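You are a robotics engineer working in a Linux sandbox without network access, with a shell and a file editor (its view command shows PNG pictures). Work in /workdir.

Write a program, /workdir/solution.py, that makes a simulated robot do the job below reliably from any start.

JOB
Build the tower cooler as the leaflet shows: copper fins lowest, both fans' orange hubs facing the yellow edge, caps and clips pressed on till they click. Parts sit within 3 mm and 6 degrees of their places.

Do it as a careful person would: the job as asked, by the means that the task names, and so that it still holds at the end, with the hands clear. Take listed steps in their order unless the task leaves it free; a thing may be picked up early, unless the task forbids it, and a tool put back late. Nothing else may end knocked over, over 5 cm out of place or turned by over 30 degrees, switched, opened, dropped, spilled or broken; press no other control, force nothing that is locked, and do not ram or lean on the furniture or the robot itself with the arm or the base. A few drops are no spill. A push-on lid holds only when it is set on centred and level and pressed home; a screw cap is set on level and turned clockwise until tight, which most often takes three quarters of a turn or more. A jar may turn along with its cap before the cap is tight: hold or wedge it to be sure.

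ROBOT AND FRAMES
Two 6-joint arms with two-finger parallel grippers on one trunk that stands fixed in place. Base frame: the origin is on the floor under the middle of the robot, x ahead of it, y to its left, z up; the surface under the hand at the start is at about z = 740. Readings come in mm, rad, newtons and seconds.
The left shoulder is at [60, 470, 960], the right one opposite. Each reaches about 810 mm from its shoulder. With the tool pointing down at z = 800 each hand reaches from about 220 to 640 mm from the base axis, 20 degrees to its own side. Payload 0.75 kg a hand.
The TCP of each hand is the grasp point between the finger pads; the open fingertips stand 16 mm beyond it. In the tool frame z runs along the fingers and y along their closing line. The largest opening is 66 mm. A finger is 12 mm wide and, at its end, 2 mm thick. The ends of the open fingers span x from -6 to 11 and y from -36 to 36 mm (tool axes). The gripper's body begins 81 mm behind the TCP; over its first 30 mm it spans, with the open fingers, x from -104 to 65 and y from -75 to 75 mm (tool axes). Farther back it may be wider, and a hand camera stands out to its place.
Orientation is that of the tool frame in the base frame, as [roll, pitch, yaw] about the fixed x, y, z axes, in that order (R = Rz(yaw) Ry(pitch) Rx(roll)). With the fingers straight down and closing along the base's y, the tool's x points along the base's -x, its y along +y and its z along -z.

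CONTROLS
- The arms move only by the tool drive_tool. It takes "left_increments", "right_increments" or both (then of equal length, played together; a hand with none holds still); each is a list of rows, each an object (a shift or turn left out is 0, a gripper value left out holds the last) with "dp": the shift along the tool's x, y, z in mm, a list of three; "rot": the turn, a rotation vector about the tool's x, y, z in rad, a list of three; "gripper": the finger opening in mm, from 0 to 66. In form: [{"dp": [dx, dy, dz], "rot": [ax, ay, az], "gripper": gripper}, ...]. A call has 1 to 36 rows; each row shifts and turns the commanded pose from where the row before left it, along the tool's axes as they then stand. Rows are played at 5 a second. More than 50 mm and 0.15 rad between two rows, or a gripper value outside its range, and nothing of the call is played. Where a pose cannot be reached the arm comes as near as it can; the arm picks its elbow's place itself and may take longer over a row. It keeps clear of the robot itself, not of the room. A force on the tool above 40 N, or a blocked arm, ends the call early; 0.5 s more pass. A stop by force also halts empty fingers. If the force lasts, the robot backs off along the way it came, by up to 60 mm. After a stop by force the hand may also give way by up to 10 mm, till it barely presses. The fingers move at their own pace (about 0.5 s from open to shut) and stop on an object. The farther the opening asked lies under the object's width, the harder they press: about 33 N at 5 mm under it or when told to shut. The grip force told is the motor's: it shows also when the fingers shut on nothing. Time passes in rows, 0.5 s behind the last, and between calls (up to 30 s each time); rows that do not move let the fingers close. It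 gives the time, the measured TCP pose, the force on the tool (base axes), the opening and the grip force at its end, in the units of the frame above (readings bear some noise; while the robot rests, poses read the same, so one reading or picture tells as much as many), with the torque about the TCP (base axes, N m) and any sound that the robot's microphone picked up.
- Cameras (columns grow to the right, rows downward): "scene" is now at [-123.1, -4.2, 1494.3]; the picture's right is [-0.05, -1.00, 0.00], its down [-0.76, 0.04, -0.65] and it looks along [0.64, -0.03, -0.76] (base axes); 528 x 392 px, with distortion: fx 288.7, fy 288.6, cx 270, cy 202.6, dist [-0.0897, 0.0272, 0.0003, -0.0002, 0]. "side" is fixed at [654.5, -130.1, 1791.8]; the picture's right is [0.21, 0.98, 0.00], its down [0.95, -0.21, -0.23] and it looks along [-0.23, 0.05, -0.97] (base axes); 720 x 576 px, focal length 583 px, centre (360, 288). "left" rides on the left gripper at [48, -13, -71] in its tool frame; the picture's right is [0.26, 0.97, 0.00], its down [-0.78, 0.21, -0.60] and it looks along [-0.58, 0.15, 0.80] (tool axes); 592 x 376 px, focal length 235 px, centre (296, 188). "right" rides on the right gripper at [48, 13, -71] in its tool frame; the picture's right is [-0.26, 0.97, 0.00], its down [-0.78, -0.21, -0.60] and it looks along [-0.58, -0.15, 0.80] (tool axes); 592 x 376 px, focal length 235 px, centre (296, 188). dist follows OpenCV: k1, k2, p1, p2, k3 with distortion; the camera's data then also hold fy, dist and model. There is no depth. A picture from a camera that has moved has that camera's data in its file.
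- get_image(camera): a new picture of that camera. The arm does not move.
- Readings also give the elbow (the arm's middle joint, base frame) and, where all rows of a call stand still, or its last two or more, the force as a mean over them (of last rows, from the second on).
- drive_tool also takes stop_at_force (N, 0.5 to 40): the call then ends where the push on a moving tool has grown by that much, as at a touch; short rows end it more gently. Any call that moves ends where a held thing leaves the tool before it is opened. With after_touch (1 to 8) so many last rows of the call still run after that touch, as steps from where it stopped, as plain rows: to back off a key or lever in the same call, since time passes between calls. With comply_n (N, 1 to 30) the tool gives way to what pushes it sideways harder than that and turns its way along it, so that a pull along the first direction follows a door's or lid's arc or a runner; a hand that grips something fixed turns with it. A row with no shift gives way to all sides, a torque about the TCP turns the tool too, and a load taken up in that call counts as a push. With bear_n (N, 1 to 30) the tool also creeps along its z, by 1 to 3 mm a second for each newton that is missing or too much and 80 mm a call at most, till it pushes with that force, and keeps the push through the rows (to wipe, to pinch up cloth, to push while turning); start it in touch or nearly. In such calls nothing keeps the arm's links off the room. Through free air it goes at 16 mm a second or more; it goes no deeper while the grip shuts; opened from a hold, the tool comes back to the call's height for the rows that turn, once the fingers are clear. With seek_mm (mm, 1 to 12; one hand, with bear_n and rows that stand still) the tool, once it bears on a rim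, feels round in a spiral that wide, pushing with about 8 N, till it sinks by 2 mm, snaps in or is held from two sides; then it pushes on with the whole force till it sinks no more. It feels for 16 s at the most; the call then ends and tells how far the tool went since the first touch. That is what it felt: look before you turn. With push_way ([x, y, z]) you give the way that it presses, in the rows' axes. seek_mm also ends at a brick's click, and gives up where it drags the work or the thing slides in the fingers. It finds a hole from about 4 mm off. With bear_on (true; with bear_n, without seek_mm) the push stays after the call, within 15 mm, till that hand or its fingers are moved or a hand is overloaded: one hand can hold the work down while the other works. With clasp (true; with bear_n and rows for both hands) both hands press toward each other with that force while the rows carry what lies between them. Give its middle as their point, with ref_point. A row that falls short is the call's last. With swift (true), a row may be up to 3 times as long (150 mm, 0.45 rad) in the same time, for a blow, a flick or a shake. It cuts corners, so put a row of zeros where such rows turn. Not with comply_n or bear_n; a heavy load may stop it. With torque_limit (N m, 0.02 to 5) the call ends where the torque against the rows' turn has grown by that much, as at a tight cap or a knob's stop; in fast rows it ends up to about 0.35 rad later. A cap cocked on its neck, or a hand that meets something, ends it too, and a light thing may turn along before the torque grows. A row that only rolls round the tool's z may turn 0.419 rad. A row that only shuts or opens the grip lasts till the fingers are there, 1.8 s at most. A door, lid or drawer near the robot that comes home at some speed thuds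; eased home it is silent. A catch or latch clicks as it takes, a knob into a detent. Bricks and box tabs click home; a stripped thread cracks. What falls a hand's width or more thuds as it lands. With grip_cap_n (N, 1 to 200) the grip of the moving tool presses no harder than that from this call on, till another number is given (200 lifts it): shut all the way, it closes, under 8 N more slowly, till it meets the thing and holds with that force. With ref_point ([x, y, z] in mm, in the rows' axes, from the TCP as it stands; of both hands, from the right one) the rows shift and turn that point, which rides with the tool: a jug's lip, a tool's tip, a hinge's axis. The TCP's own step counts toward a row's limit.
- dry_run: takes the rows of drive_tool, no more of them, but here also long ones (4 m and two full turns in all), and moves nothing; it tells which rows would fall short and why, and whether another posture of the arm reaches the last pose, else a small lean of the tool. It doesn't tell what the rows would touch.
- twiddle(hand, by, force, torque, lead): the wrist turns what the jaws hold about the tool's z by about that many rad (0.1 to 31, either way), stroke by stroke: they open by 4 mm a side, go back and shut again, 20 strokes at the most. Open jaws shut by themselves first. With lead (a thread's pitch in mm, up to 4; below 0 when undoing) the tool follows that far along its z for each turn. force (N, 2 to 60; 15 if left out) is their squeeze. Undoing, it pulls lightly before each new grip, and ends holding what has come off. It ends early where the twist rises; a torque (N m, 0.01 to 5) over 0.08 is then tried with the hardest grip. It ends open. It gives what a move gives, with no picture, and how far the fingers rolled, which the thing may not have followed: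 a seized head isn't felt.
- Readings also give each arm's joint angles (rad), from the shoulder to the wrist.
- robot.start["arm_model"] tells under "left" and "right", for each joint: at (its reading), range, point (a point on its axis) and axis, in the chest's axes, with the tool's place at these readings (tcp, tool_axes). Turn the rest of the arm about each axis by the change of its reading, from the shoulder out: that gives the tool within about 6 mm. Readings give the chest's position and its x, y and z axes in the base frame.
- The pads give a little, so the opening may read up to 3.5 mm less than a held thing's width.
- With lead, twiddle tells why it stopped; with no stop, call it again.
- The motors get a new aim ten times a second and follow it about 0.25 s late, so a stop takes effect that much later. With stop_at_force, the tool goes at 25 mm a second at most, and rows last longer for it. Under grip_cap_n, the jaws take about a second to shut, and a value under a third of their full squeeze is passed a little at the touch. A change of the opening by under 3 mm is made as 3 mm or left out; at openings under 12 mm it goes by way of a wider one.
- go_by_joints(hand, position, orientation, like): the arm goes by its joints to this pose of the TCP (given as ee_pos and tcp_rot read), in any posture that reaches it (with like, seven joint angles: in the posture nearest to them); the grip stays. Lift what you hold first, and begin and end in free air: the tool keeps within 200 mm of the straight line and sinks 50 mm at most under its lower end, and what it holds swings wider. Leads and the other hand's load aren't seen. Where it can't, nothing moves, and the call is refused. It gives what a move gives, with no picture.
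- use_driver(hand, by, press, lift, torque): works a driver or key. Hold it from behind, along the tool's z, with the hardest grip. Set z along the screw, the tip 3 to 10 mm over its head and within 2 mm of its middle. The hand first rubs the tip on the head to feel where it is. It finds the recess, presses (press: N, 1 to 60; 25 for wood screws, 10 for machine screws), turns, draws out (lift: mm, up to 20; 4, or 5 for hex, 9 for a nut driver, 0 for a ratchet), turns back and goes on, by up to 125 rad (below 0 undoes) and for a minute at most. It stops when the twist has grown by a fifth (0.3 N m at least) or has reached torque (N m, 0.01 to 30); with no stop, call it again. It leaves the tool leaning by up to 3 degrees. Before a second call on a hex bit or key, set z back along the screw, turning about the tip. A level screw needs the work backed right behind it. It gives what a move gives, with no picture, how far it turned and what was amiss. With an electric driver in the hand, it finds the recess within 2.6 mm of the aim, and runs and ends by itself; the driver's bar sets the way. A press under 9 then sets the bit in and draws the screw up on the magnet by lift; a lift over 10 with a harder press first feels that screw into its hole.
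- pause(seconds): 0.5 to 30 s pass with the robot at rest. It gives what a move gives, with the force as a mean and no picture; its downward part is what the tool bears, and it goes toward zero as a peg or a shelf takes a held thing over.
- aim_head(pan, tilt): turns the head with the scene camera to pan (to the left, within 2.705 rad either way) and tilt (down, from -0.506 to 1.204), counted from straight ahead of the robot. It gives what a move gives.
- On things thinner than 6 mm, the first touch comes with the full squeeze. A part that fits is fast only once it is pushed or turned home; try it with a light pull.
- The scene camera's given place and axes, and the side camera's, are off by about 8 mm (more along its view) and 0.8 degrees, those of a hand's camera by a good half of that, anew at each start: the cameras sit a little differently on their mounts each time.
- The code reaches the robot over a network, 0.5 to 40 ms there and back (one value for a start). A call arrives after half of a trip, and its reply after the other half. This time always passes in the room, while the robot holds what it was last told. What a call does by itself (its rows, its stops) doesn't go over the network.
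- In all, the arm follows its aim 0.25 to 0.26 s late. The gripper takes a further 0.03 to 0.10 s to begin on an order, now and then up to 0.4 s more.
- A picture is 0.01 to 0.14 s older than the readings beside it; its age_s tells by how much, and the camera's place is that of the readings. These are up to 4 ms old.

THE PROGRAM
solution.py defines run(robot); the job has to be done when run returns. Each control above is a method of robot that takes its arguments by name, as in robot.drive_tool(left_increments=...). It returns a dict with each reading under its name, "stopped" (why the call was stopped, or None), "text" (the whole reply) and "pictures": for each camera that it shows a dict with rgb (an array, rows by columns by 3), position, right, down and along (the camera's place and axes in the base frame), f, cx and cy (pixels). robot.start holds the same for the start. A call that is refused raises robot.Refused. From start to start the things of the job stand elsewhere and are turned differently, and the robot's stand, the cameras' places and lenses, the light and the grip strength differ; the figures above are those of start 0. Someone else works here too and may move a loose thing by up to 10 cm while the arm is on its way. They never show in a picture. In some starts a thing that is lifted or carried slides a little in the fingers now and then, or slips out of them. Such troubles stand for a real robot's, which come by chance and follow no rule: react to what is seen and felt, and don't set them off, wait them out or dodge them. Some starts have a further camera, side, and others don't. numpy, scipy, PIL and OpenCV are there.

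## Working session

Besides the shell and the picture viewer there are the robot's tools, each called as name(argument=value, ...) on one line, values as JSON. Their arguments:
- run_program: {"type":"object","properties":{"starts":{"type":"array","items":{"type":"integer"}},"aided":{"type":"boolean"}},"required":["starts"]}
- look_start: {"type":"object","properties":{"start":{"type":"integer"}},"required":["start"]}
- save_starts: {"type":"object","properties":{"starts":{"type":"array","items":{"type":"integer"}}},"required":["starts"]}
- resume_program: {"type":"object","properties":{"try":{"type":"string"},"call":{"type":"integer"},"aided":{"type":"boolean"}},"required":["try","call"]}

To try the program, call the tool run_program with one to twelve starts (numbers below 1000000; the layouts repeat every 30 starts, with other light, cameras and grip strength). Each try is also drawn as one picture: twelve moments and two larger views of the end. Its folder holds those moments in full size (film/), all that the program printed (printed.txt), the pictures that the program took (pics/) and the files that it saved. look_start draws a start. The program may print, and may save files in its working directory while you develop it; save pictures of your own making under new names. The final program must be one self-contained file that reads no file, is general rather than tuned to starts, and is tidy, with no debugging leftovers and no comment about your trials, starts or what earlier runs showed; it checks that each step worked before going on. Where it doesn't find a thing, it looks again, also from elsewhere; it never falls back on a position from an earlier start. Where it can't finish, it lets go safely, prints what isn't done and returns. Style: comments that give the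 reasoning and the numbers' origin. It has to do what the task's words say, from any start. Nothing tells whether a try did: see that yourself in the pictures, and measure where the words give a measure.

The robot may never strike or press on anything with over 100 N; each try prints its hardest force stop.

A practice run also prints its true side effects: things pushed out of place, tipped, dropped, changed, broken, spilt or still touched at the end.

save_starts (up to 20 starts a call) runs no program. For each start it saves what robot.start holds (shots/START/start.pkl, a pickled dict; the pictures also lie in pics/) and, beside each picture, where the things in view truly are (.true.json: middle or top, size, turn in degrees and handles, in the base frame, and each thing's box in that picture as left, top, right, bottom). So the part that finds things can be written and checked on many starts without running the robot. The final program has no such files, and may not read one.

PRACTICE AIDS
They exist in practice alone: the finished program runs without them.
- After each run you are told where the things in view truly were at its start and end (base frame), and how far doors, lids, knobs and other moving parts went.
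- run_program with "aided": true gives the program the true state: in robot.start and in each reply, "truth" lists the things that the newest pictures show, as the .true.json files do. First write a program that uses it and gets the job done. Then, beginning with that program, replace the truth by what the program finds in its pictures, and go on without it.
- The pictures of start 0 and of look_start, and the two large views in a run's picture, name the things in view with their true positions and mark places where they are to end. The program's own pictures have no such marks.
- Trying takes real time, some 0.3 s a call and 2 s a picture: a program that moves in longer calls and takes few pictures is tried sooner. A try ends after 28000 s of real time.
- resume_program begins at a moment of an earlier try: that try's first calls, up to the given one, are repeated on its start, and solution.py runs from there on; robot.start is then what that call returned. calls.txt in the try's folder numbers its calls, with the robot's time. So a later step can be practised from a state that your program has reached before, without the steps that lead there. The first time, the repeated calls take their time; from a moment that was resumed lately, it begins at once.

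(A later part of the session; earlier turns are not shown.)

run_program(starts=[67,68,69,70,71,72,73,74,75,76,77,78], aided=true)

```text
start 67: the program ran to its end; ended at 1073 s after 747 calls; force stops 0; side effects: none; picture: runs/063_start67/film.png
truly, at the start (base frame, mm): cooler core middle [494.0, -109.0, 796.0], turned -91.0 degrees; fan cradle middle [314.0, 47.0, 751.0], turned 180.0 degrees; copper fin pack middle [527.0, 93.0, 759.0], turned -76.0 degrees; copper fin pack middle [574.0, 216.0, 759.0], turned -76.0 degrees; aluminium fin pack middle [428.0, 180.0, 759.0], turned -76.0 degrees; aluminium fin pack middle [600.0, 111.0, 759.0], turned -76.0 degrees; aluminium fin pack middle [455.0, 75.0, 759.0], turned -76.0 degrees; aluminium fin pack middle [501.0, 198.0, 759.0], turned -76.0 degrees; top cover middle [657.0, -224.0, 744.0], turned 43.0 degrees; cooler fan middle [731.0, -374.0, 780.0], turned 166.0 degrees; cooler fan middle [645.0, -412.0, 780.0], turned -85.0 degrees; pipe cap middle [373.0, -137.0, 746.0], turned 79.0 degrees; pipe cap middle [490.0, -202.0, 746.0], turned -6.0 degrees; pipe cap middle [581.0, -322.0, 746.0], turned -14.0 degrees; pipe cap middle [422.0, -297.0, 754.0], turned -78.0 degrees; fan clip middle [648.0, -95.0, 746.0], turned -152.0 degrees
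truly, at the end (base frame, mm): cooler core middle [343.0, -10.0, 796.0], turned -98.0 degrees; fan cradle middle [343.0, -9.0, 779.0], turned -98.0 degrees; copper fin pack middle [343.0, -10.0, 797.0], turned -97.0 degrees; copper fin pack middle [343.0, -10.0, 788.0], turned -97.0 degrees; aluminium fin pack middle [343.0, -10.0, 814.0], turned -97.0 degrees; aluminium fin pack middle [343.0, -10.0, 830.0], turned -97.0 degrees; aluminium fin pack middle [343.0, -10.0, 805.0], turned -97.0 degrees; aluminium fin pack middle [343.0, -10.0, 822.0], turned -97.0 degrees; top cover middle [343.0, -9.0, 839.0], turned 82.0 degrees; cooler fan middle [378.0, -14.0, 817.0], turned -98.0 degrees; cooler fan middle [308.0, -4.0, 817.0], turned -98.0 degrees; pipe cap middle [357.0, 6.0, 850.0], turned 36.0 degrees; pipe cap middle [329.0, -25.0, 850.0], turned 16.0 degrees; pipe cap middle [334.0, 9.0, 850.0], turned 42.0 degrees; pipe cap middle [353.0, -28.0, 850.0], turned -55.0 degrees; fan clip middle [338.0, -43.0, 856.0], turned -98.0 degrees
155 Once more, as the core is not where it was.
747 built 16 cpu 83

start 68: the program ran to its end; ended at 1044 s after 716 calls; force stops 0; side effects: none; picture: runs/063_start68/film.png
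truly, at the start (base frame, mm): cooler core middle [499.0, -94.0, 796.0], turned -165.0 degrees; fan cradle middle [407.0, -229.0, 751.0], turned -94.0 degrees; copper fin pack middle [448.0, 112.0, 759.0], turned -68.0 degrees; copper fin pack middle [478.0, 240.0, 759.0], turned -68.0 degrees; aluminium fin pack middle [339.0, 184.0, 759.0], turned -68.0 degrees; aluminium fin pack middle [518.0, 140.0, 759.0], turned -68.0 degrees; aluminium fin pack middle [379.0, 84.0, 759.0], turned -68.0 degrees; aluminium fin pack middle [408.0, 212.0, 759.0], turned -68.0 degrees; top cover middle [261.0, -344.0, 744.0], turned -7.0 degrees; cooler fan middle [522.0, -231.0, 780.0], turned 152.0 degrees; cooler fan middle [531.0, -347.0, 780.0], turned -67.0 degrees; pipe cap middle [453.0, -480.0, 746.0], turned -171.0 degrees; pipe cap middle [645.0, -362.0, 746.0], turned 119.0 degrees; pipe cap middle [360.0, -74.0, 746.0], turned -41.0 degrees; pipe cap middle [570.0, -415.0, 746.0], turned 88.0 degrees; fan clip middle [381.0, -302.0, 750.0], turned 90.0 degrees
truly, at the end (base frame, mm): cooler core middle [319.0, -25.0, 796.0], turned -126.0 degrees; fan cradle middle [319.0, -24.0, 779.0], turned -125.0 degrees; copper fin pack middle [319.0, -25.0, 788.0], turned -125.0 degrees; copper fin pack middle [319.0, -24.0, 797.0], turned -125.0 degrees; aluminium fin pack middle [319.0, -25.0, 814.0], turned -125.0 degrees; aluminium fin pack middle [319.0, -25.0, 830.0], turned -125.0 degrees; aluminium fin pack middle [319.0, -25.0, 805.0], turned -125.0 degrees; aluminium fin pack middle [319.0, -25.0, 822.0], turned -126.0 degrees; top cover middle [320.0, -24.0, 839.0], turned 55.0 degrees; cooler fan middle [291.0, -3.0, 817.0], turned -126.0 degrees; cooler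 fan middle [348.0, -44.0, 817.0], turned -126.0 degrees; pipe cap middle [319.0, -4.0, 850.0], turned -115.0 degrees; pipe cap middle [319.0, -45.0, 850.0], turned 160.0 degrees; pipe cap middle [300.0, -31.0, 850.0], turned -16.0 degrees; pipe cap middle [339.0, -18.0, 850.0], turned 159.0 degrees; fan clip middle [300.0, -52.0, 856.0], turned 54.0 degrees
716 built 16 cpu 82

start 69: the program ran to its end; ended at 1046 s after 718 calls; force stops 0; side effects: none; picture: runs/063_start69/film.png
truly, at the start (base frame, mm): cooler core middle [500.0, -85.0, 796.0], turned -90.0 degrees; fan cradle middle [491.0, -239.0, 751.0], turned -80.0 degrees; copper fin pack middle [511.0, 110.0, 759.0], turned -88.0 degrees; copper fin pack middle [582.0, 221.0, 759.0], turned -88.0 degrees; aluminium fin pack middle [433.0, 216.0, 759.0], turned -88.0 degrees; aluminium fin pack middle [586.0, 113.0, 759.0], turned -88.0 degrees; aluminium fin pack middle [436.0, 108.0, 759.0], turned -88.0 degrees; aluminium fin pack middle [508.0, 218.0, 759.0], turned -88.0 degrees; top cover middle [624.0, -63.0, 744.0], turned 154.0 degrees; cooler fan middle [312.0, -463.0, 780.0], turned -164.0 degrees; cooler fan middle [650.0, -480.0, 780.0], turned 24.0 degrees; pipe cap middle [374.0, -245.0, 746.0], turned -12.0 degrees; pipe cap middle [629.0, -202.0, 746.0], turned -164.0 degrees; pipe cap middle [460.0, 12.0, 746.0], turned 133.0 degrees; pipe cap middle [300.0, -240.0, 746.0], turned -120.0 degrees; fan clip middle [536.0, -363.0, 746.0], turned -176.0 degrees
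truly, at the end (base frame, mm): cooler core middle [333.0, -6.0, 796.0], turned -103.0 degrees; fan cradle middle [333.0, -6.0, 779.0], turned -104.0 degrees; copper fin pack middle [333.0, -6.0, 788.0], turned -104.0 degrees; copper fin pack middle [333.0, -6.0, 797.0], turned -103.0 degrees; aluminium fin pack middle [333.0, -6.0, 814.0], turned -103.0 degrees; aluminium fin pack middle [333.0, -6.0, 830.0], turned -103.0 degrees; aluminium fin pack middle [333.0, -6.0, 805.0], turned -103.0 degrees; aluminium fin pack middle [333.0, -6.0, 822.0], turned -103.0 degrees; top cover middle [333.0, -5.0, 839.0], turned 77.0 degrees; cooler fan middle [299.0, 2.0, 817.0], turned -103.0 degrees; cooler fan middle [367.0, -14.0, 817.0], turned -103.0 degrees; pipe cap middle [318.0, -19.0, 850.0], turned 23.0 degrees; pipe cap middle [341.0, -25.0, 850.0], turned -146.0 degrees; pipe cap middle [349.0, 8.0, 850.0], turned 123.0 degrees; pipe cap middle [326.0, 14.0, 850.0], turned -101.0 degrees; fan clip middle [341.0, 28.0, 856.0], turned 77.0 degrees
718 built 16 cpu 88

start 70: the program ran to its end; ended at 1141 s after 780 calls; force stops 0; side effects: none; picture: runs/063_start70/film.png
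truly, at the start (base frame, mm): cooler core middle [519.0, -58.0, 796.0], turned -88.0 degrees; fan cradle middle [353.0, -226.0, 751.0], turned 174.0 degrees; copper fin pack middle [487.0, 116.0, 759.0], turned -80.0 degrees; copper fin pack middle [541.0, 236.0, 759.0], turned -80.0 degrees; aluminium fin pack middle [394.0, 209.0, 759.0], turned -80.0 degrees; aluminium fin pack middle [561.0, 130.0, 759.0], turned -80.0 degrees; aluminium fin pack middle [413.0, 103.0, 759.0], turned -80.0 degrees; aluminium fin pack middle [468.0, 222.0, 759.0], turned -80.0 degrees; top cover middle [395.0, -104.0, 744.0], turned 91.0 degrees; cooler fan middle [435.0, -242.0, 780.0], turned -96.0 degrees; cooler fan middle [631.0, -291.0, 780.0], turned -156.0 degrees; pipe cap middle [616.0, -184.0, 746.0], turned 84.0 degrees; pipe cap middle [320.0, -467.0, 746.0], turned -133.0 degrees; pipe cap middle [667.0, -451.0, 746.0], turned -18.0 degrees; pipe cap middle [659.0, -204.0, 746.0], turned 168.0 degrees; fan clip middle [314.0, -103.0, 746.0], turned 29.0 degrees
truly, at the end (base frame, mm): cooler core middle [334.0, -19.0, 796.0], turned -96.0 degrees; fan cradle middle [334.0, -19.0, 779.0], turned -96.0 degrees; copper fin pack middle [334.0, -19.0, 788.0], turned -96.0 degrees; copper fin pack middle [334.0, -19.0, 797.0], turned -96.0 degrees; aluminium fin pack middle [334.0, -19.0, 814.0], turned -96.0 degrees; aluminium fin pack middle [334.0, -19.0, 830.0], turned -96.0 degrees; aluminium fin pack middle [334.0, -19.0, 805.0], turned -96.0 degrees; aluminium fin pack middle [334.0, -19.0, 822.0], turned -96.0 degrees; top cover middle [334.0, -19.0, 839.0], turned 83.0 degrees; cooler fan middle [299.0, -16.0, 817.0], turned -97.0 degrees; cooler fan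 middle [369.0, -23.0, 817.0], turned -96.0 degrees; pipe cap middle [348.0, -3.0, 850.0], turned 104.0 degrees; pipe cap middle [324.0, -1.0, 850.0], turned -67.0 degrees; pipe cap middle [320.0, -35.0, 850.0], turned 35.0 degrees; pipe cap middle [344.0, -37.0, 850.0], turned -156.0 degrees; fan clip middle [338.0, 15.0, 856.0], turned -96.0 degrees
161 Once more, as the core is not where it was.
571 Once more, as the right arm stopped in row 4 (right hand): the held thing left the tool.
720 Once more, as the handover missed.
780 built 16 cpu 93

start 71: the program ran to its end; ended at 922 s after 653 calls; force stops 0; side effects: none; picture: runs/063_start71/film.png
truly, at the start (base frame, mm): cooler core middle [449.0, 31.0, 796.0], turned -95.0 degrees; fan cradle middle [457.0, -115.0, 751.0], turned -111.0 degrees; copper fin pack middle [421.0, 203.0, 759.0], turned -109.0 degrees; copper fin pack middle [527.0, 280.0, 759.0], turned -109.0 degrees; aluminium fin pack middle [385.0, 329.0, 759.0], turned -109.0 degrees; aluminium fin pack middle [492.0, 178.0, 759.0], turned -109.0 degrees; aluminium fin pack middle [350.0, 227.0, 759.0], turned -109.0 degrees; aluminium fin pack middle [456.0, 305.0, 759.0], turned -109.0 degrees; top cover middle [597.0, -113.0, 744.0], turned -105.0 degrees; cooler fan middle [687.0, -329.0, 780.0], turned -150.0 degrees; cooler fan middle [629.0, 36.0, 780.0], turned -68.0 degrees; pipe cap middle [578.0, -5.0, 746.0], turned -7.0 degrees; pipe cap middle [601.0, -109.0, 754.0], turned -85.0 degrees; pipe cap middle [374.0, -227.0, 746.0], turned 174.0 degrees; pipe cap middle [296.0, -101.0, 746.0], turned -150.0 degrees; fan clip middle [382.0, -374.0, 746.0], turned 88.0 degrees
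truly, at the end (base frame, mm): cooler core middle [342.0, 4.0, 796.0], turned -95.0 degrees; fan cradle middle [342.0, 3.0, 779.0], turned -95.0 degrees; copper fin pack middle [342.0, 3.0, 788.0], turned -95.0 degrees; copper fin pack middle [342.0, 4.0, 797.0], turned -95.0 degrees; aluminium fin pack middle [342.0, 3.0, 822.0], turned -95.0 degrees; aluminium fin pack middle [342.0, 3.0, 814.0], turned -95.0 degrees; aluminium fin pack middle [342.0, 3.0, 805.0], turned -95.0 degrees; aluminium fin pack middle [342.0, 4.0, 830.0], turned -95.0 degrees; top cover middle [342.0, 4.0, 839.0], turned -95.0 degrees; cooler fan middle [307.0, 6.0, 817.0], turned -95.0 degrees; cooler fan middle [377.0, 0.0, 817.0], turned -95.0 degrees; pipe cap middle [352.0, -14.0, 850.0], turned -85.0 degrees; pipe cap middle [331.0, 22.0, 850.0], turned -58.0 degrees; pipe cap middle [328.0, -12.0, 850.0], turned -161.0 degrees; pipe cap middle [355.0, 20.0, 850.0], turned -154.0 degrees; fan clip middle [339.0, -30.0, 856.0], turned -95.0 degrees
653 built 16 cpu 80

start 72: the program ran to its end; ended at 1109 s after 776 calls; force stops 0; side effects: none; picture: runs/063_start72/film.png
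truly, at the start (base frame, mm): cooler core middle [512.0, 31.0, 796.0], turned -87.0 degrees; fan cradle middle [435.0, -129.0, 751.0], turned -152.0 degrees; copper fin pack middle [430.0, 188.0, 759.0], turned -102.0 degrees; copper fin pack middle [525.0, 279.0, 759.0], turned -102.0 degrees; aluminium fin pack middle [378.0, 309.0, 759.0], turned -102.0 degrees; aluminium fin pack middle [503.0, 173.0, 759.0], turned -102.0 degrees; aluminium fin pack middle [356.0, 203.0, 759.0], turned -102.0 degrees; aluminium fin pack middle [452.0, 294.0, 759.0], turned -102.0 degrees; top cover middle [593.0, -112.0, 744.0], turned 144.0 degrees; cooler fan middle [671.0, -270.0, 780.0], turned -99.0 degrees; cooler fan middle [612.0, -255.0, 780.0], turned -109.0 degrees; pipe cap middle [345.0, -85.0, 746.0], turned -128.0 degrees; pipe cap middle [310.0, -164.0, 746.0], turned 82.0 degrees; pipe cap middle [719.0, -320.0, 746.0], turned 22.0 degrees; pipe cap middle [338.0, -214.0, 746.0], turned 100.0 degrees; fan clip middle [628.0, -166.0, 746.0], turned 109.0 degrees
truly, at the end (base frame, mm): cooler core middle [357.0, 6.0, 796.0], turned -92.0 degrees; fan cradle middle [358.0, 7.0, 779.0], turned -92.0 degrees; copper fin pack middle [358.0, 6.0, 788.0], turned -92.0 degrees; copper fin pack middle [358.0, 6.0, 797.0], turned -92.0 degrees; aluminium fin pack middle [358.0, 6.0, 822.0], turned -92.0 degrees; aluminium fin pack middle [358.0, 6.0, 814.0], turned -92.0 degrees; aluminium fin pack middle [358.0, 6.0, 805.0], turned -92.0 degrees; aluminium fin pack middle [357.0, 6.0, 830.0], turned -92.0 degrees; top cover middle [358.0, 7.0, 839.0], turned -92.0 degrees; cooler fan middle [393.0, 6.0, 817.0], turned -91.0 degrees; cooler fan middle [322.0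, 8.0, 817.0], turned -92.0 degrees; pipe cap middle [370.0, 23.0, 850.0], turned -131.0 degrees; pipe cap middle [345.0, -10.0, 850.0], turned 96.0 degrees; pipe cap middle [369.0, -11.0, 850.0], turned -52.0 degrees; pipe cap middle [346.0, 24.0, 850.0], turned 114.0 degrees; fan clip middle [356.0, -28.0, 856.0], turned 89.0 degrees
121 Once more, as the core is not where it was.
250 Once more, as the left arm stopped in row 7 (left hand): the held thing left the tool.
292 Once more, as the left arm stopped in row 7 (left hand): the held thing left the tool.
776 built 16 cpu 93

start 73: the program ran to its end; ended at 882 s after 577 calls; force stops 0; side effects: cool cap3 is still touched; picture: runs/063_start73/film.png
truly, at the start (base frame, mm): cooler core middle [434.0, 51.0, 796.0], turned -81.0 degrees; fan cradle middle [575.0, 3.0, 751.0], turned 1.0 degrees; copper fin pack middle [382.0, 219.0, 759.0], turned -91.0 degrees; copper fin pack middle [458.0, 326.0, 759.0], turned -91.0 degrees; aluminium fin pack middle [308.0, 328.0, 759.0], turned -91.0 degrees; aluminium fin pack middle [457.0, 218.0, 759.0], turned -91.0 degrees; aluminium fin pack middle [307.0, 220.0, 759.0], turned -91.0 degrees; aluminium fin pack middle [383.0, 327.0, 759.0], turned -91.0 degrees; top cover middle [278.0, 108.0, 744.0], turned -169.0 degrees; cooler fan middle [461.0, -95.0, 780.0], turned 57.0 degrees; cooler fan middle [584.0, -325.0, 780.0], turned 76.0 degrees; pipe cap middle [254.0, -264.0, 746.0], turned -22.0 degrees; pipe cap middle [286.0, -262.0, 746.0], turned -131.0 degrees; pipe cap middle [326.0, 51.0, 746.0], turned -102.0 degrees; pipe cap middle [352.0, -295.0, 754.0], turned -93.0 degrees; fan clip middle [335.0, -104.0, 746.0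], turned 154.0 degrees
truly, at the end (base frame, mm): cooler core middle [341.0, 12.0, 796.0], turned -100.0 degrees; fan cradle middle [341.0, 13.0, 779.0], turned 80.0 degrees; copper fin pack middle [341.0, 12.0, 788.0], turned -100.0 degrees; copper fin pack middle [341.0, 12.0, 797.0], turned -100.0 degrees; aluminium fin pack middle [341.0, 12.0, 822.0], turned -100.0 degrees; aluminium fin pack middle [341.0, 13.0, 814.0], turned -100.0 degrees; aluminium fin pack middle [341.0, 12.0, 805.0], turned -100.0 degrees; aluminium fin pack middle [341.0, 12.0, 830.0], turned -100.0 degrees; top cover middle [341.0, 13.0, 839.0], turned 80.0 degrees; cooler fan middle [495.0, -295.0, 780.0], turned 20.0 degrees; cooler fan middle [584.0, -324.0, 780.0], turned 74.0 degrees; pipe cap middle [254.0, -264.0, 746.0], turned -22.0 degrees; pipe cap middle [286.0, -262.0, 746.0], turned -131.0 degrees; pipe cap middle [336.0, -157.0, 746.0], turned -154.0 degrees; pipe cap middle [350.0, -46.0, 871.0], turned -66.0 degrees; fan clip middle [422.0, -145.0, 746.0], turned 100.0 degrees
160 Once more, as the core is not where it was.
575 Once more, as the right arm cannot reach a pose.
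576 FAIL there is no room to set the cap down
577 Traceback (most recent call last):
  File "solution.py", line 2925, in job
    b.withdraw(); b.unload(); a = b.nearest_arm(b.core.pose[:3, 3])
                  ~~~~~~~~^^
  File "solution.py", line 2810, in unload
    raise Failure("there is no room to set the %s down" % arm.load.kind)
<run_path>.Failure: there is no room to set the cap down

577 built 8 cpu 89

start 74: the program ran to its end; ended at 961 s after 652 calls; force stops 0; side effects: none; picture: runs/063_start74/film.png
truly, at the start (base frame, mm): cooler core middle [479.0, -60.0, 796.0], turned -89.0 degrees; fan cradle middle [370.0, -245.0, 751.0], turned 29.0 degrees; copper fin pack middle [402.0, 97.0, 759.0], turned -101.0 degrees; copper fin pack middle [497.0, 188.0, 759.0], turned -101.0 degrees; aluminium fin pack middle [350.0, 218.0, 759.0], turned -101.0 degrees; aluminium fin pack middle [476.0, 82.0, 759.0], turned -101.0 degrees; aluminium fin pack middle [328.0, 112.0, 759.0], turned -101.0 degrees; aluminium fin pack middle [423.0, 203.0, 759.0], turned -101.0 degrees; top cover middle [313.0, -35.0, 744.0], turned 124.0 degrees; cooler fan middle [587.0, -104.0, 780.0], turned -104.0 degrees; cooler fan middle [522.0, -263.0, 780.0], turned -16.0 degrees; pipe cap middle [672.0, -419.0, 746.0], turned 54.0 degrees; pipe cap middle [545.0, -213.0, 746.0], turned -113.0 degrees; pipe cap middle [651.0, -472.0, 746.0], turned -84.0 degrees; pipe cap middle [587.0, -366.0, 746.0], turned 35.0 degrees; fan clip middle [365.0, -394.0, 752.0], turned 169.0 degrees
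truly, at the end (base frame, mm): cooler core middle [374.0, -38.0, 796.0], turned -87.0 degrees; fan cradle middle [374.0, -39.0, 779.0], turned 93.0 degrees; copper fin pack middle [374.0, -39.0, 788.0], turned -87.0 degrees; copper fin pack middle [374.0, -38.0, 797.0], turned -87.0 degrees; aluminium fin pack middle [374.0, -39.0, 830.0], turned -87.0 degrees; aluminium fin pack middle [374.0, -39.0, 814.0], turned -87.0 degrees; aluminium fin pack middle [374.0, -39.0, 805.0], turned -87.0 degrees; aluminium fin pack middle [374.0, -39.0, 822.0], turned -87.0 degrees; top cover middle [374.0, -39.0, 839.0], turned 93.0 degrees; cooler fan middle [409.0, -38.0, 817.0], turned -87.0 degrees; cooler fan middle [339.0, -41.0, 817.0], turned -87.0 degrees; pipe cap middle [387.0, -55.0, 850.0], turned 102.0 degrees; pipe cap middle [363.0, -56.0, 850.0], turned -125.0 degrees; pipe cap middle [386.0, -21.0, 850.0], turned -18.0 degrees; pipe cap middle [362.0, -22.0, 850.0], turned 80.0 degrees; fan clip middle [376.0, -72.0, 856.0], turned -87.0 degrees
652 built 16 cpu 83

start 75: the program ran to its end; ended at 1169 s after 809 calls; force stops 0; side effects: none; picture: runs/063_start75/film.png
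truly, at the start (base frame, mm): cooler core middle [422.0, 77.0, 796.0], turned 71.0 degrees; fan cradle middle [308.0, -63.0, 751.0], turned -89.0 degrees; copper fin pack middle [482.0, 262.0, 759.0], turned -73.0 degrees; copper fin pack middle [522.0, 387.0, 759.0], turned -73.0 degrees; aluminium fin pack middle [379.0, 342.0, 759.0], turned -73.0 degrees; aluminium fin pack middle [554.0, 284.0, 759.0], turned -73.0 degrees; aluminium fin pack middle [411.0, 239.0, 759.0], turned -73.0 degrees; aluminium fin pack middle [450.0, 365.0, 759.0], turned -73.0 degrees; top cover middle [508.0, -119.0, 744.0], turned -117.0 degrees; cooler fan middle [558.0, 34.0, 780.0], turned 64.0 degrees; cooler fan middle [517.0, -265.0, 780.0], turned -150.0 degrees; pipe cap middle [323.0, -134.0, 746.0], turned 82.0 degrees; pipe cap middle [385.0, -342.0, 746.0], turned 142.0 degrees; pipe cap middle [258.0, -168.0, 746.0], turned -22.0 degrees; pipe cap middle [398.0, -88.0, 746.0], turned 91.0 degrees; fan clip middle [676.0, -191.0, 746.0], turned -157.0 degrees
truly, at the end (base frame, mm): cooler core middle [338.0, 4.0, 796.0], turned 69.0 degrees; fan cradle middle [338.0, 5.0, 779.0], turned -111.0 degrees; copper fin pack middle [337.0, 4.0, 788.0], turned -111.0 degrees; copper fin pack middle [337.0, 4.0, 797.0], turned -111.0 degrees; aluminium fin pack middle [337.0, 4.0, 814.0], turned -111.0 degrees; aluminium fin pack middle [338.0, 4.0, 822.0], turned -111.0 degrees; aluminium fin pack middle [337.0, 4.0, 805.0], turned -111.0 degrees; aluminium fin pack middle [337.0, 4.0, 830.0], turned -111.0 degrees; top cover middle [338.0, 4.0, 839.0], turned -111.0 degrees; cooler fan middle [371.0, -8.0, 817.0], turned 69.0 degrees; cooler fan middle [305.0,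 17.0, 817.0], turned 69.0 degrees; pipe cap middle [320.0, -8.0, 850.0], turned 104.0 degrees; pipe cap middle [355.0, 15.0, 850.0], turned 180.0 degrees; pipe cap middle [343.0, -16.0, 850.0], turned -27.0 degrees; pipe cap middle [333.0, 24.0, 850.0], turned 142.0 degrees; fan clip middle [350.0, 35.0, 856.0], turned 69.0 degrees
401 Once more, as the cover is not where it was.
809 built 16 cpu 102

start 76: the program ran to its end; ended at 879 s after 607 calls; force stops 0; side effects: none; picture: runs/063_start76/film.png
truly, at the start (base frame, mm): cooler core middle [365.0, -26.0, 796.0], turned 139.0 degrees; fan cradle middle [328.0, -188.0, 751.0], turned 11.0 degrees; copper fin pack middle [464.0, 169.0, 759.0], turned -81.0 degrees; copper fin pack middle [520.0, 287.0, 759.0], turned -81.0 degrees; aluminium fin pack middle [372.0, 263.0, 759.0], turned -81.0 degrees; aluminium fin pack middle [538.0, 181.0, 759.0], turned -81.0 degrees; aluminium fin pack middle [390.0, 156.0, 759.0], turned -81.0 degrees; aluminium fin pack middle [446.0, 275.0, 759.0], turned -81.0 degrees; top cover middle [454.0, -160.0, 744.0], turned -178.0 degrees; cooler fan middle [552.0, -276.0, 780.0], turned -43.0 degrees; cooler fan middle [536.0, 56.0, 780.0], turned -23.0 degrees; pipe cap middle [608.0, -162.0, 746.0], turned -162.0 degrees; pipe cap middle [535.0, -387.0, 746.0], turned 173.0 degrees; pipe cap middle [559.0, -192.0, 746.0], turned -54.0 degrees; pipe cap middle [319.0, -342.0, 754.0], turned 65.0 degrees; fan clip middle [395.0, -340.0, 754.0], turned -79.0 degrees
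truly, at the end (base frame, mm): cooler core middle [315.0, -6.0, 796.0], turned 130.0 degrees; fan cradle middle [315.0, -6.0, 779.0], turned 129.0 degrees; copper fin pack middle [315.0, -6.0, 788.0], turned -50.0 degrees; copper fin pack middle [315.0, -6.0, 797.0], turned -50.0 degrees; aluminium fin pack middle [316.0, -6.0, 814.0], turned -50.0 degrees; aluminium fin pack middle [315.0, -6.0, 822.0], turned -50.0 degrees; aluminium fin pack middle [315.0, -6.0, 805.0], turned -50.0 degrees; aluminium fin pack middle [315.0, -6.0, 830.0], turned -50.0 degrees; top cover middle [315.0, -6.0, 839.0], turned -50.0 degrees; cooler fan middle [342.0, 16.0, 817.0], turned 129.0 degrees; cooler fan middle [287.0, -28.0, 817.0], turned 130.0 degrees; pipe cap middle [295.0, -1.0, 850.0], turned -121.0 degrees; pipe cap middle [313.0, 15.0, 850.0], turned -145.0 degrees; pipe cap middle [317.0, -27.0, 850.0], turned -24.0 degrees; pipe cap middle [335.0, -11.0, 850.0], turned 92.0 degrees; fan clip middle [337.0, -32.0, 856.0], turned -50.0 degrees
607 built 16 cpu 70

start 77: the program ran to its end; ended at 989 s after 690 calls; force stops 0; side effects: none; picture: runs/063_start77/film.png
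truly, at the start (base frame, mm): cooler core middle [500.0, 65.0, 796.0], turned -90.0 degrees; fan cradle middle [448.0, -84.0, 751.0], turned -92.0 degrees; copper fin pack middle [543.0, 245.0, 759.0], turned -97.0 degrees; copper fin pack middle [630.0, 343.0, 759.0], turned -97.0 degrees; aluminium fin pack middle [481.0, 361.0, 759.0], turned -97.0 degrees; aluminium fin pack middle [617.0, 236.0, 759.0], turned -97.0 degrees; aluminium fin pack middle [468.0, 254.0, 759.0], turned -97.0 degrees; aluminium fin pack middle [556.0, 352.0, 759.0], turned -97.0 degrees; top cover middle [614.0, 71.0, 744.0], turned 171.0 degrees; cooler fan middle [447.0, -345.0, 780.0], turned -31.0 degrees; cooler fan middle [370.0, 30.0, 780.0], turned -103.0 degrees; pipe cap middle [555.0, -298.0, 746.0], turned 167.0 degrees; pipe cap middle [599.0, -116.0, 746.0], turned -50.0 degrees; pipe cap middle [399.0, 127.0, 746.0], turned 179.0 degrees; pipe cap middle [617.0, -295.0, 746.0], turned -27.0 degrees; fan clip middle [338.0, -283.0, 749.0], turned 153.0 degrees
truly, at the end (base frame, mm): cooler core middle [356.0, -6.0, 796.0], turned -101.0 degrees; fan cradle middle [357.0, -5.0, 779.0], turned -100.0 degrees; copper fin pack middle [357.0, -5.0, 788.0], turned -101.0 degrees; copper fin pack middle [356.0, -5.0, 797.0], turned -101.0 degrees; aluminium fin pack middle [356.0, -5.0, 814.0], turned -101.0 degrees; aluminium fin pack middle [357.0, -6.0, 830.0], turned -101.0 degrees; aluminium fin pack middle [357.0, -6.0, 805.0], turned -101.0 degrees; aluminium fin pack middle [357.0, -6.0, 822.0], turned -101.0 degrees; top cover middle [357.0, -5.0, 839.0], turned 79.0 degrees; cooler fan middle [391.0, -12.0, 817.0], turned -101.0 degrees; cooler fan middle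 [322.0, 1.0, 817.0], turned -101.0 degrees; pipe cap middle [341.0, -20.0, 850.0], turned -153.0 degrees; pipe cap middle [365.0, -25.0, 850.0], turned -25.0 degrees; pipe cap middle [348.0, 13.0, 850.0], turned 173.0 degrees; pipe cap middle [371.0, 9.0, 850.0], turned 13.0 degrees; fan clip middle [363.0, 28.0, 856.0], turned 79.0 degrees
690 built 16 cpu 85

start 78: the program ran to its end; ended at 940 s after 629 calls; force stops 0; side effects: none; picture: runs/063_start78/film.png
truly, at the start (base frame, mm): cooler core middle [380.0, 10.0, 796.0], turned 2.0 degrees; fan cradle middle [357.0, -134.0, 751.0], turned 97.0 degrees; copper fin pack middle [502.0, 204.0, 759.0], turned -104.0 degrees; copper fin pack middle [601.0, 292.0, 759.0], turned -104.0 degrees; aluminium fin pack middle [455.0, 327.0, 759.0], turned -104.0 degrees; aluminium fin pack middle [575.0, 187.0, 759.0], turned -104.0 degrees; aluminium fin pack middle [429.0, 222.0, 759.0], turned -104.0 degrees; aluminium fin pack middle [528.0, 309.0, 759.0], turned -104.0 degrees; top cover middle [678.0, -307.0, 744.0], turned 131.0 degrees; cooler fan middle [643.0, -133.0, 780.0], turned -156.0 degrees; cooler fan middle [568.0, -10.0, 780.0], turned -160.0 degrees; pipe cap middle [667.0, -275.0, 754.0], turned 30.0 degrees; pipe cap middle [576.0, -134.0, 746.0], turned -103.0 degrees; pipe cap middle [482.0, -120.0, 746.0], turned -153.0 degrees; pipe cap middle [618.0, 38.0, 746.0], turned -175.0 degrees; fan clip middle [465.0, -379.0, 750.0], turned -59.0 degrees
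truly, at the end (base frame, mm): cooler core middle [343.0, -3.0, 796.0], turned 2.0 degrees; fan cradle middle [343.0, -4.0, 779.0], turned 2.0 degrees; copper fin pack middle [342.0, -4.0, 788.0], turned 2.0 degrees; copper fin pack middle [343.0, -4.0, 797.0], turned 2.0 degrees; aluminium fin pack middle [343.0, -3.0, 814.0], turned 2.0 degrees; aluminium fin pack middle [342.0, -3.0, 830.0], turned 2.0 degrees; aluminium fin pack middle [343.0, -4.0, 805.0], turned 2.0 degrees; aluminium fin pack middle [343.0, -3.0, 822.0], turned 2.0 degrees; top cover middle [343.0, -3.0, 839.0], turned -178.0 degrees; cooler fan middle [341.0, 32.0, 817.0], turned 2.0 degrees; cooler fan middle [344.0, -39.0, 817.0], turned 2.0 degrees; pipe cap middle [360.0, -15.0, 850.0], turned 83.0 degrees; pipe cap middle [325.0, 8.0, 850.0], turned -67.0 degrees; pipe cap middle [326.0, -16.0, 850.0], turned -132.0 degrees; pipe cap middle [359.0, 9.0, 850.0], turned -99.0 degrees; fan clip middle [309.0, -5.0, 856.0], turned 2.0 degrees
573 Once more, as the clip is not where it was.
629 built 16 cpu 70
```

```bash
cd /workdir && ls && wc -l src/* && awk '$1>=535' runs/063_start73/debug.txt | cut -c1-220 | head -80
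```

```text
__pycache__
dev
exp
mk.sh
pics
prod_v1.py
runs
shots
solution.py
src
src_v1
src_v10
src_v11
src_v2
src_v3
src_v4
src_v5
src_v6
src_v7
src_v8
src_v9
start0
v
    95 src/a_geom.py
    93 src/b_shape.py
   149 src/c_parts.py
   201 src/d_picture.py
   265 src/e_arm.py
   297 src/f_sight.py
   180 src/g_world.py
   353 src/h_bench.py
   351 src/i_plan.py
   354 src/j_skills.py
   151 src/k_site.py
   252 src/l_fitting.py
   116 src/m_job.py
    11 src/z_run.py
  2868 total
 535    sinks to -3.0: -0.4 [-0.19  0.51 -0.18 -0.14  0.12] False
 538    measure core 0.72 266 [-0.7  -0.18 -1.39  0.05  0.4   0.12] [0.   0.14 0.75]
 538    over_seat aluminium 0.82 111 0 [-0.52 -0.24  0.76  0.14  0.73 -0.34]
 538    near [-0.52 -0.24  0.76  0.14  0.73 -0.34]
 538   STEP 7 cover
 541    measure cover 0.94 204 [-1.25 -0.35  0.68  0.05  0.05 -0.22] [1. 1.]
 543    measure cover 0.84 203 [-0.42 -0.11  0.2  -0.01 -0.02  0.02] [1.   0.94]
 547    pick cover right pitch 0 skew 0 miss [0.05 0.66 0.32] width 43.0 44.1 22.6
 549    load cover 0.77 186 [ 0.    0.01  0.08 -0.08 -0.14  0.33]
 551    load cover 0.77 186 [ 0.03  0.02 -0.04 -0.03  0.1   0.06]
 551    measure core 0.62 80 [-0.24  0.38  0.78  0.24 -0.26  0.12] [0.   0.29 0.  ]
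 558    hover h 2 miss [-0.25  0.62  2.36]
 559    sinks to 8.3: 8.7 [ 0.55 -0.05  0.12 -0.05 -0.42] False
 560    sinks to -3.0: 0.7 [ 0.5  -0.33  0.06  0.16 -0.1 ] False
 563    measure core 0.83 213 [ 0.86 -0.25 -0.73  0.01  0.05 -0.13] [0.17 0.21 0.58]
 563    over_seat cover 0.85 127 0 [ 0.36  0.08  0.59 -0.51  0.85  0.21]
 563    near [ 0.36  0.08  0.59 -0.51  0.85  0.21]
 563   STEP 8 cap
 565    heights [0.86, 0.72, 0.86] 8
 565    measure cap 0.86 77 [ 0.61  0.02  0.   -0.02  0.12  0.01] 
 567    heights [0.87, 0.48, 0.86] 8
 567    measure cap 0.87 77 [-0.09 -0.43  0.04 -0.08  0.23  0.01] 
 571    pick cap right pitch 0 skew 0 miss [-1.22 -1.   -0.37] width 11.2 12 23.5
 573    load cap 0.24 34 [ 0.31 -0.01 -0.01  0.01  0.19  0.01]
 573    LOAD cap 0.36 27 [ 0.77 -0.17  0.05  0.09  5.82  0.03]
 573    LOAD cap 0.41 26 [ 0.24 -0.12  2.01  0.02 22.54  0.02]
 573    LOAD cap 0.61 36 [ 5.48 -0.16  0.26 -0.06 -2.87  0.01]
 573    LOAD cap 0.64 35 [ 5.97 -0.43 -0.27  0.07 -7.92  0.09]
 573    LOAD cap 0.72 34 [  5.24  -0.17   1.74  -0.1  -15.3    0.01]
 573    LOAD cap 0.79 32 [  3.64   0.03   4.65  -0.06 -15.18   0.01]
 573    LOAD cap 0.84 33 [  3.3    0.03   5.66  -0.07 -16.27  -0.  ]
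 575    load cap 0.8 32 [-0.14 -0.04  0.26  0.    0.19 -0.01]
 575    measure core 0.72 151 [ 0.36  0.73  0.89 -0.07 -0.2  -0.41] [0.42 0.29 0.67]
 575 Once more, as the right arm cannot reach a pose.
 576 FAIL there is no room to set the cap down
 577 Traceback (most recent call last):
  File "solution.py", line 2925, in job
    b.withdraw(); b.unload(); a = b.nearest_arm(b.core.pose[:3, 3])
                  ~~~~~~~~^^
  File "solution.py", line 2810, in unload
    raise Failure("there is no room to set the %s down" % arm.load.kind)
<run_path>.Failure: there is no room to set the cap down
 577 built 8 cpu 89
```

```bash
cd /workdir && cat src/m_job.py
```

```text
# ======================================================================================
# The job.  These are the leaflet's steps, each with its seat on the core.
# ======================================================================================
STEPS = ([("cradle", shift(z=BLOCK_TOP))]
         + [(kind, shift(z=BLOCK_TOP + CRADLE_DECK + LAYER * k)) for k, kind in enumerate(["copper"] * 2 + ["aluminium"] * 4 + ["cover"])]
         + [("cap", shift(x, y, SOCKET_SEAT)) for x, y in PIPES]
         + [("fan", shift(0, y, BLOCK_TOP + POCKET_FLOOR)) for y in (-POCKET_Y, POCKET_Y)]
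         + [("clip", shift(x, y, SOCKET_SEAT)) for x, y in POSTS])


class Builder(Fitter):
    def fit_part(self, kind, seat):
        """Fetch a part, put it on, and check it.  Only then does it count as part of the tower."""
        turns = {"fan": (0,), "cap": range(0, 360, 15)}.get(kind, (0, 180))     # those that make no difference
        arm, goal = self.fetch(kind, [(0, self.core.pose @ seat @ turn(z=a * DEG)) for a in turns], ROD_TOP - seat[2, 3] + 22)
        part, seat, felt = arm.load, inv(self.core.pose) @ goal, True
        try:
            {"cap": self.snap_on, "clip": self.snap_on, "fan": self.slot}.get(kind, self.thread)(arm, seat)
        except Trouble:
            if arm.holds_on() or norm((arm.pose @ arm.grasp - self.core.pose @ seat)[:2, 3]) > 40:
                raise
            felt = False        # it slipped out over the tower, and may have fallen into place
        part.pose = self.core.pose @ seat
        self.lost.append(part)
        self.let_go(arm, 8)
        on = (kind in ("cap", "clip") and arm.clicked) or self.is_on(arm, part, seat, felt)
        self.lost.remove(part)
        if on and kind in ("cap", "clip") and not self.snaps_home(arm, kind, seat):
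            self.loose.append(part)     # it is taken off and looked at afresh
            self.set_aside(part, NOWHERE)
            self.lose(part)
            raise Trouble("the %s does not click" % kind)
        if on:
            self.add_to_tower(kind, seat)

    def withdraw(self):
        """After trouble: note what has slipped away, and draw empty hands back."""
        for arm in self.arms:
            part, arm.load = arm.load, None
            if part is not None:
                arm.set_grip(0)
                if arm.holds_on():
                    arm.load = part
                    continue
                part.pose = arm.pose @ arm.grasp
                self.lost.append(part)
            elif arm.grip == 0 and arm.opening > 1:
                arm.set_grip(min(WIDEST, arm.opening + 10))
            if norm((arm.pose - self.other(arm).pose)[:3, 3]) < 150:
                arm.move(arm.drawn_in(arm.pose @ shift(z=-60)), pace=15)
            elif arm.lowest(arm.pose) < CRUISE - 10:
                arm.move(arm.raised(arm.pose), pace=15)

    def unload(self):
        """Set down what is still in hand, as nearly upright as the grip allows, and if possible not
        where a lost part may have got to."""
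        unsure = sum((footprint(part.kind, part.pose, 100) for part in self.lost), NOWHERE)
        for arm in self.arms:
            for reserved in (unsure, NOWHERE):
                for tilt in (0, 10, 90, 100, 180):
                    if arm.load is not None:
                        spots = self.handy_spots(arm.load, on_mat(arm.load.kind, tilt), reserved, arm)
                        _, goal = self.best_goal(arm, arm.grasp, arm.hold.width, spots, 25)
                        if goal is not None:
                            self.put(arm, goal)
            if arm.load is not None:
                raise Failure("there is no room to set the %s down" % arm.load.kind)

    def recover(self, kind):
        """Get back to a state in which the hands are empty, and the parts' places are known and fit for a grip.
        Trouble with a part that can wait is left for later: it may be easier once others are gone."""
        self.withdraw()
        self.unload()
        for _ in range(15):
            for part in sorted(self.lost, key=lambda part: part is not self.core):
                if self.find_again(part, everywhere=part.kind in ("core", kind)):
                    self.lost.remove(part)
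                    self.sited &= part is not self.core
                elif part is self.core:
                    raise Failure("the core cannot be found")
            if not any(self.set_right(part) for part in self.loose if part.awkward):
                return
        raise Failure("a part has fallen and cannot be set right")

    def build(self):
        self.survey()
        for number, (kind, seat) in enumerate(STEPS):
            self.do_step(number, kind, seat)

    def do_step(self, number, kind, seat):
        for attempt in range(30):
            try:
                if attempt or self.lost:
                    self.recover(kind)
                if not self.sited:
                    self.site_core()
                if len(self.built) == number:
                    self.fit_part(kind, seat)
                if len(self.built) > number:
                    return
            except Trouble as trouble:
                print("Once more, as %s." % trouble)
        raise Failure("the %s could not be put on" % kind)

    def stand_back(self):
        """Set down whatever is in hand, and fold the arms clear of the work."""
        for _ in range(4):
            with contextlib.suppress(Trouble):
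                self.withdraw()
                self.unload()
                for arm in self.arms:
                    arm.park()
                return
        raise Failure("the hands cannot be drawn clear")
```

```bash
cd /workdir && cat src/z_run.py && tail -8 runs/063_start73/calls.txt | cut -c1-260; sed -n 565,580p runs/063_start73/calls.txt | cut -c1-260; ls runs/063_start73 runs/063_start73/pics | tail -30; cat dev/show.py dev/off.py
```

```text
def run(robot):
    builder = Builder(robot)
    for action in (builder.build, builder.stand_back):
        try:
            action()
        except (Failure, Trouble, robot.Refused) as failure:
            print("Stopped, as %s." % failure)
    left = [kind for kind, _ in STEPS[len(builder.built):]]
    print("Not put on: %s." % ", ".join(left) if left else "The cooler is built.")
570 868.3 s drive_tool
571 869.8 s drive_tool
572 871.8 s drive_tool
573 871.8 s get_image
574 876.2 s drive_tool
575 876.2 s get_image
576 878.1 s drive_tool
577 882.2 s drive_tool
565 863.7 s get_image
566 865.7 s drive_tool
567 865.7 s get_image
568 866.7 s drive_tool
569 867.5 s drive_tool
570 868.3 s drive_tool
571 869.8 s drive_tool
572 871.8 s drive_tool
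573 871.8 s get_image
574 876.2 s drive_tool
575 876.2 s get_image
576 878.1 s drive_tool
577 882.2 s drive_tool
567_left.json
567_left.png
569_left.json
569_left.png
571_left.json
571_left.png
577_left.json
577_left.png
579_left.json
579_left.png
589_left.json
589_left.png
593_right.json
593_right.png
595_right.json
595_right.png
601_right.json
601_right.png
603_right.json
603_right.png
615_right.json
615_right.png
617_right.json
617_right.png
619_right.json
619_right.png
626_right.json
626_right.png
628_right.json
628_right.png
import sys; sys.path.insert(0,'/workdir/dev')
from off import *
run,st=int(sys.argv[1]),int(sys.argv[2]); ns=[int(a) for a in sys.argv[3:]]
L=pickle.load(open('/workdir/runs/%03d_start%d/log.pkl'%(run,st),'rb'))
ims=[]
for n in ns:
    e=next(e for e in L if e['n']>=n and e['name']=='get_image')
    d=list(e['out']['pictures'].values())[0]; im=cv2.imdecode(np.frombuffer(d['rgb'],np.uint8),1)[:,:,::-1].copy()
    cv2.putText(im,str(e['n']),(5,20),0,0.6,(0,255,255),2); ims.append(im)
ims+=[ims[0]*0]*(len(ims)%2)
cv2.imwrite('/workdir/v/a.png',np.vstack([np.hstack(ims[i:i+2]) for i in range(0,len(ims),2)]))
"""offline helpers: from off import *"""
import sys,os,glob,time,pickle,traceback,builtins
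os.chdir('/tmp')
for f in sorted(glob.glob('/workdir/src/[a-y]_*.py'))+['/workdir/exp/logger.py']: exec(compile(open(f).read(),f,'exec'))
print=builtins.print
def states(run,st): return sorted(int(f.split('_')[-1][:-4]) for f in glob.glob('/workdir/runs/%03d_start%d/state_*.pkl'%(run,st)))
def matpic(b,name='/workdir/v/mat.png',extra=()):
    im=np.dstack([b.mat*90,b.mat*130,b.mat*60]).astype(np.uint8)
    for p in b.standing(): im[footprint(p.kind,p.pose)]=(255,255,255) if p.kind!='core' else (0,140,255)
    for pts in extra: im[cells(pts)]=(0,0,255)
    im=im.transpose(1,0,2)[::-1,::-1]
    cv2.imwrite(name,cv2.resize(im,None,fx=CELL*0.9,fy=CELL*0.9,interpolation=cv2.INTER_NEAREST))
def getpic(run,st,n,b):
    """the Picture of call n, with the arm's state set"""
    L=pickle.load(open('/workdir/runs/%03d_start%d/log.pkl'%(run,st),'rb')); e=L[n-1]; side=e['kw']['camera']; arm=b.arms[side=='right']
    d=dict(e['out']['pictures'][side]); d['rgb']=cv2.imdecode(np.frombuffer(d['rgb'],np.uint8),1)
    arm.opening=next(f['out'][side+'_gripper_width'] for f in L[n-1::-1] if side+'_gripper_width' in f['out'])
    class R:
        def get_image(s,camera): return {'pictures':{side:d}}
    arm.robot=R(); return arm,arm.look(),e['out'].get('truth')
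def overlay(pic,items,k=2):
    im=cv2.resize(np.ascontiguousarray(pic.rgb[:,:,::-1]),None,fx=k,fy=k,interpolation=cv2.INTER_CUBIC)
    for (shape,pose),col in zip(items,[(0,255,255),(0,255,0),(255,0,255),(255,255,0)]*3):
        e=pic.edges_of(shape,pose,whole=True)
        for p in (pic.project(carry(pose,e[:,:3]))+0.5)*k: cv2.circle(im,(int(p[0]),int(p[1])),1,col,-1)
    return im
```

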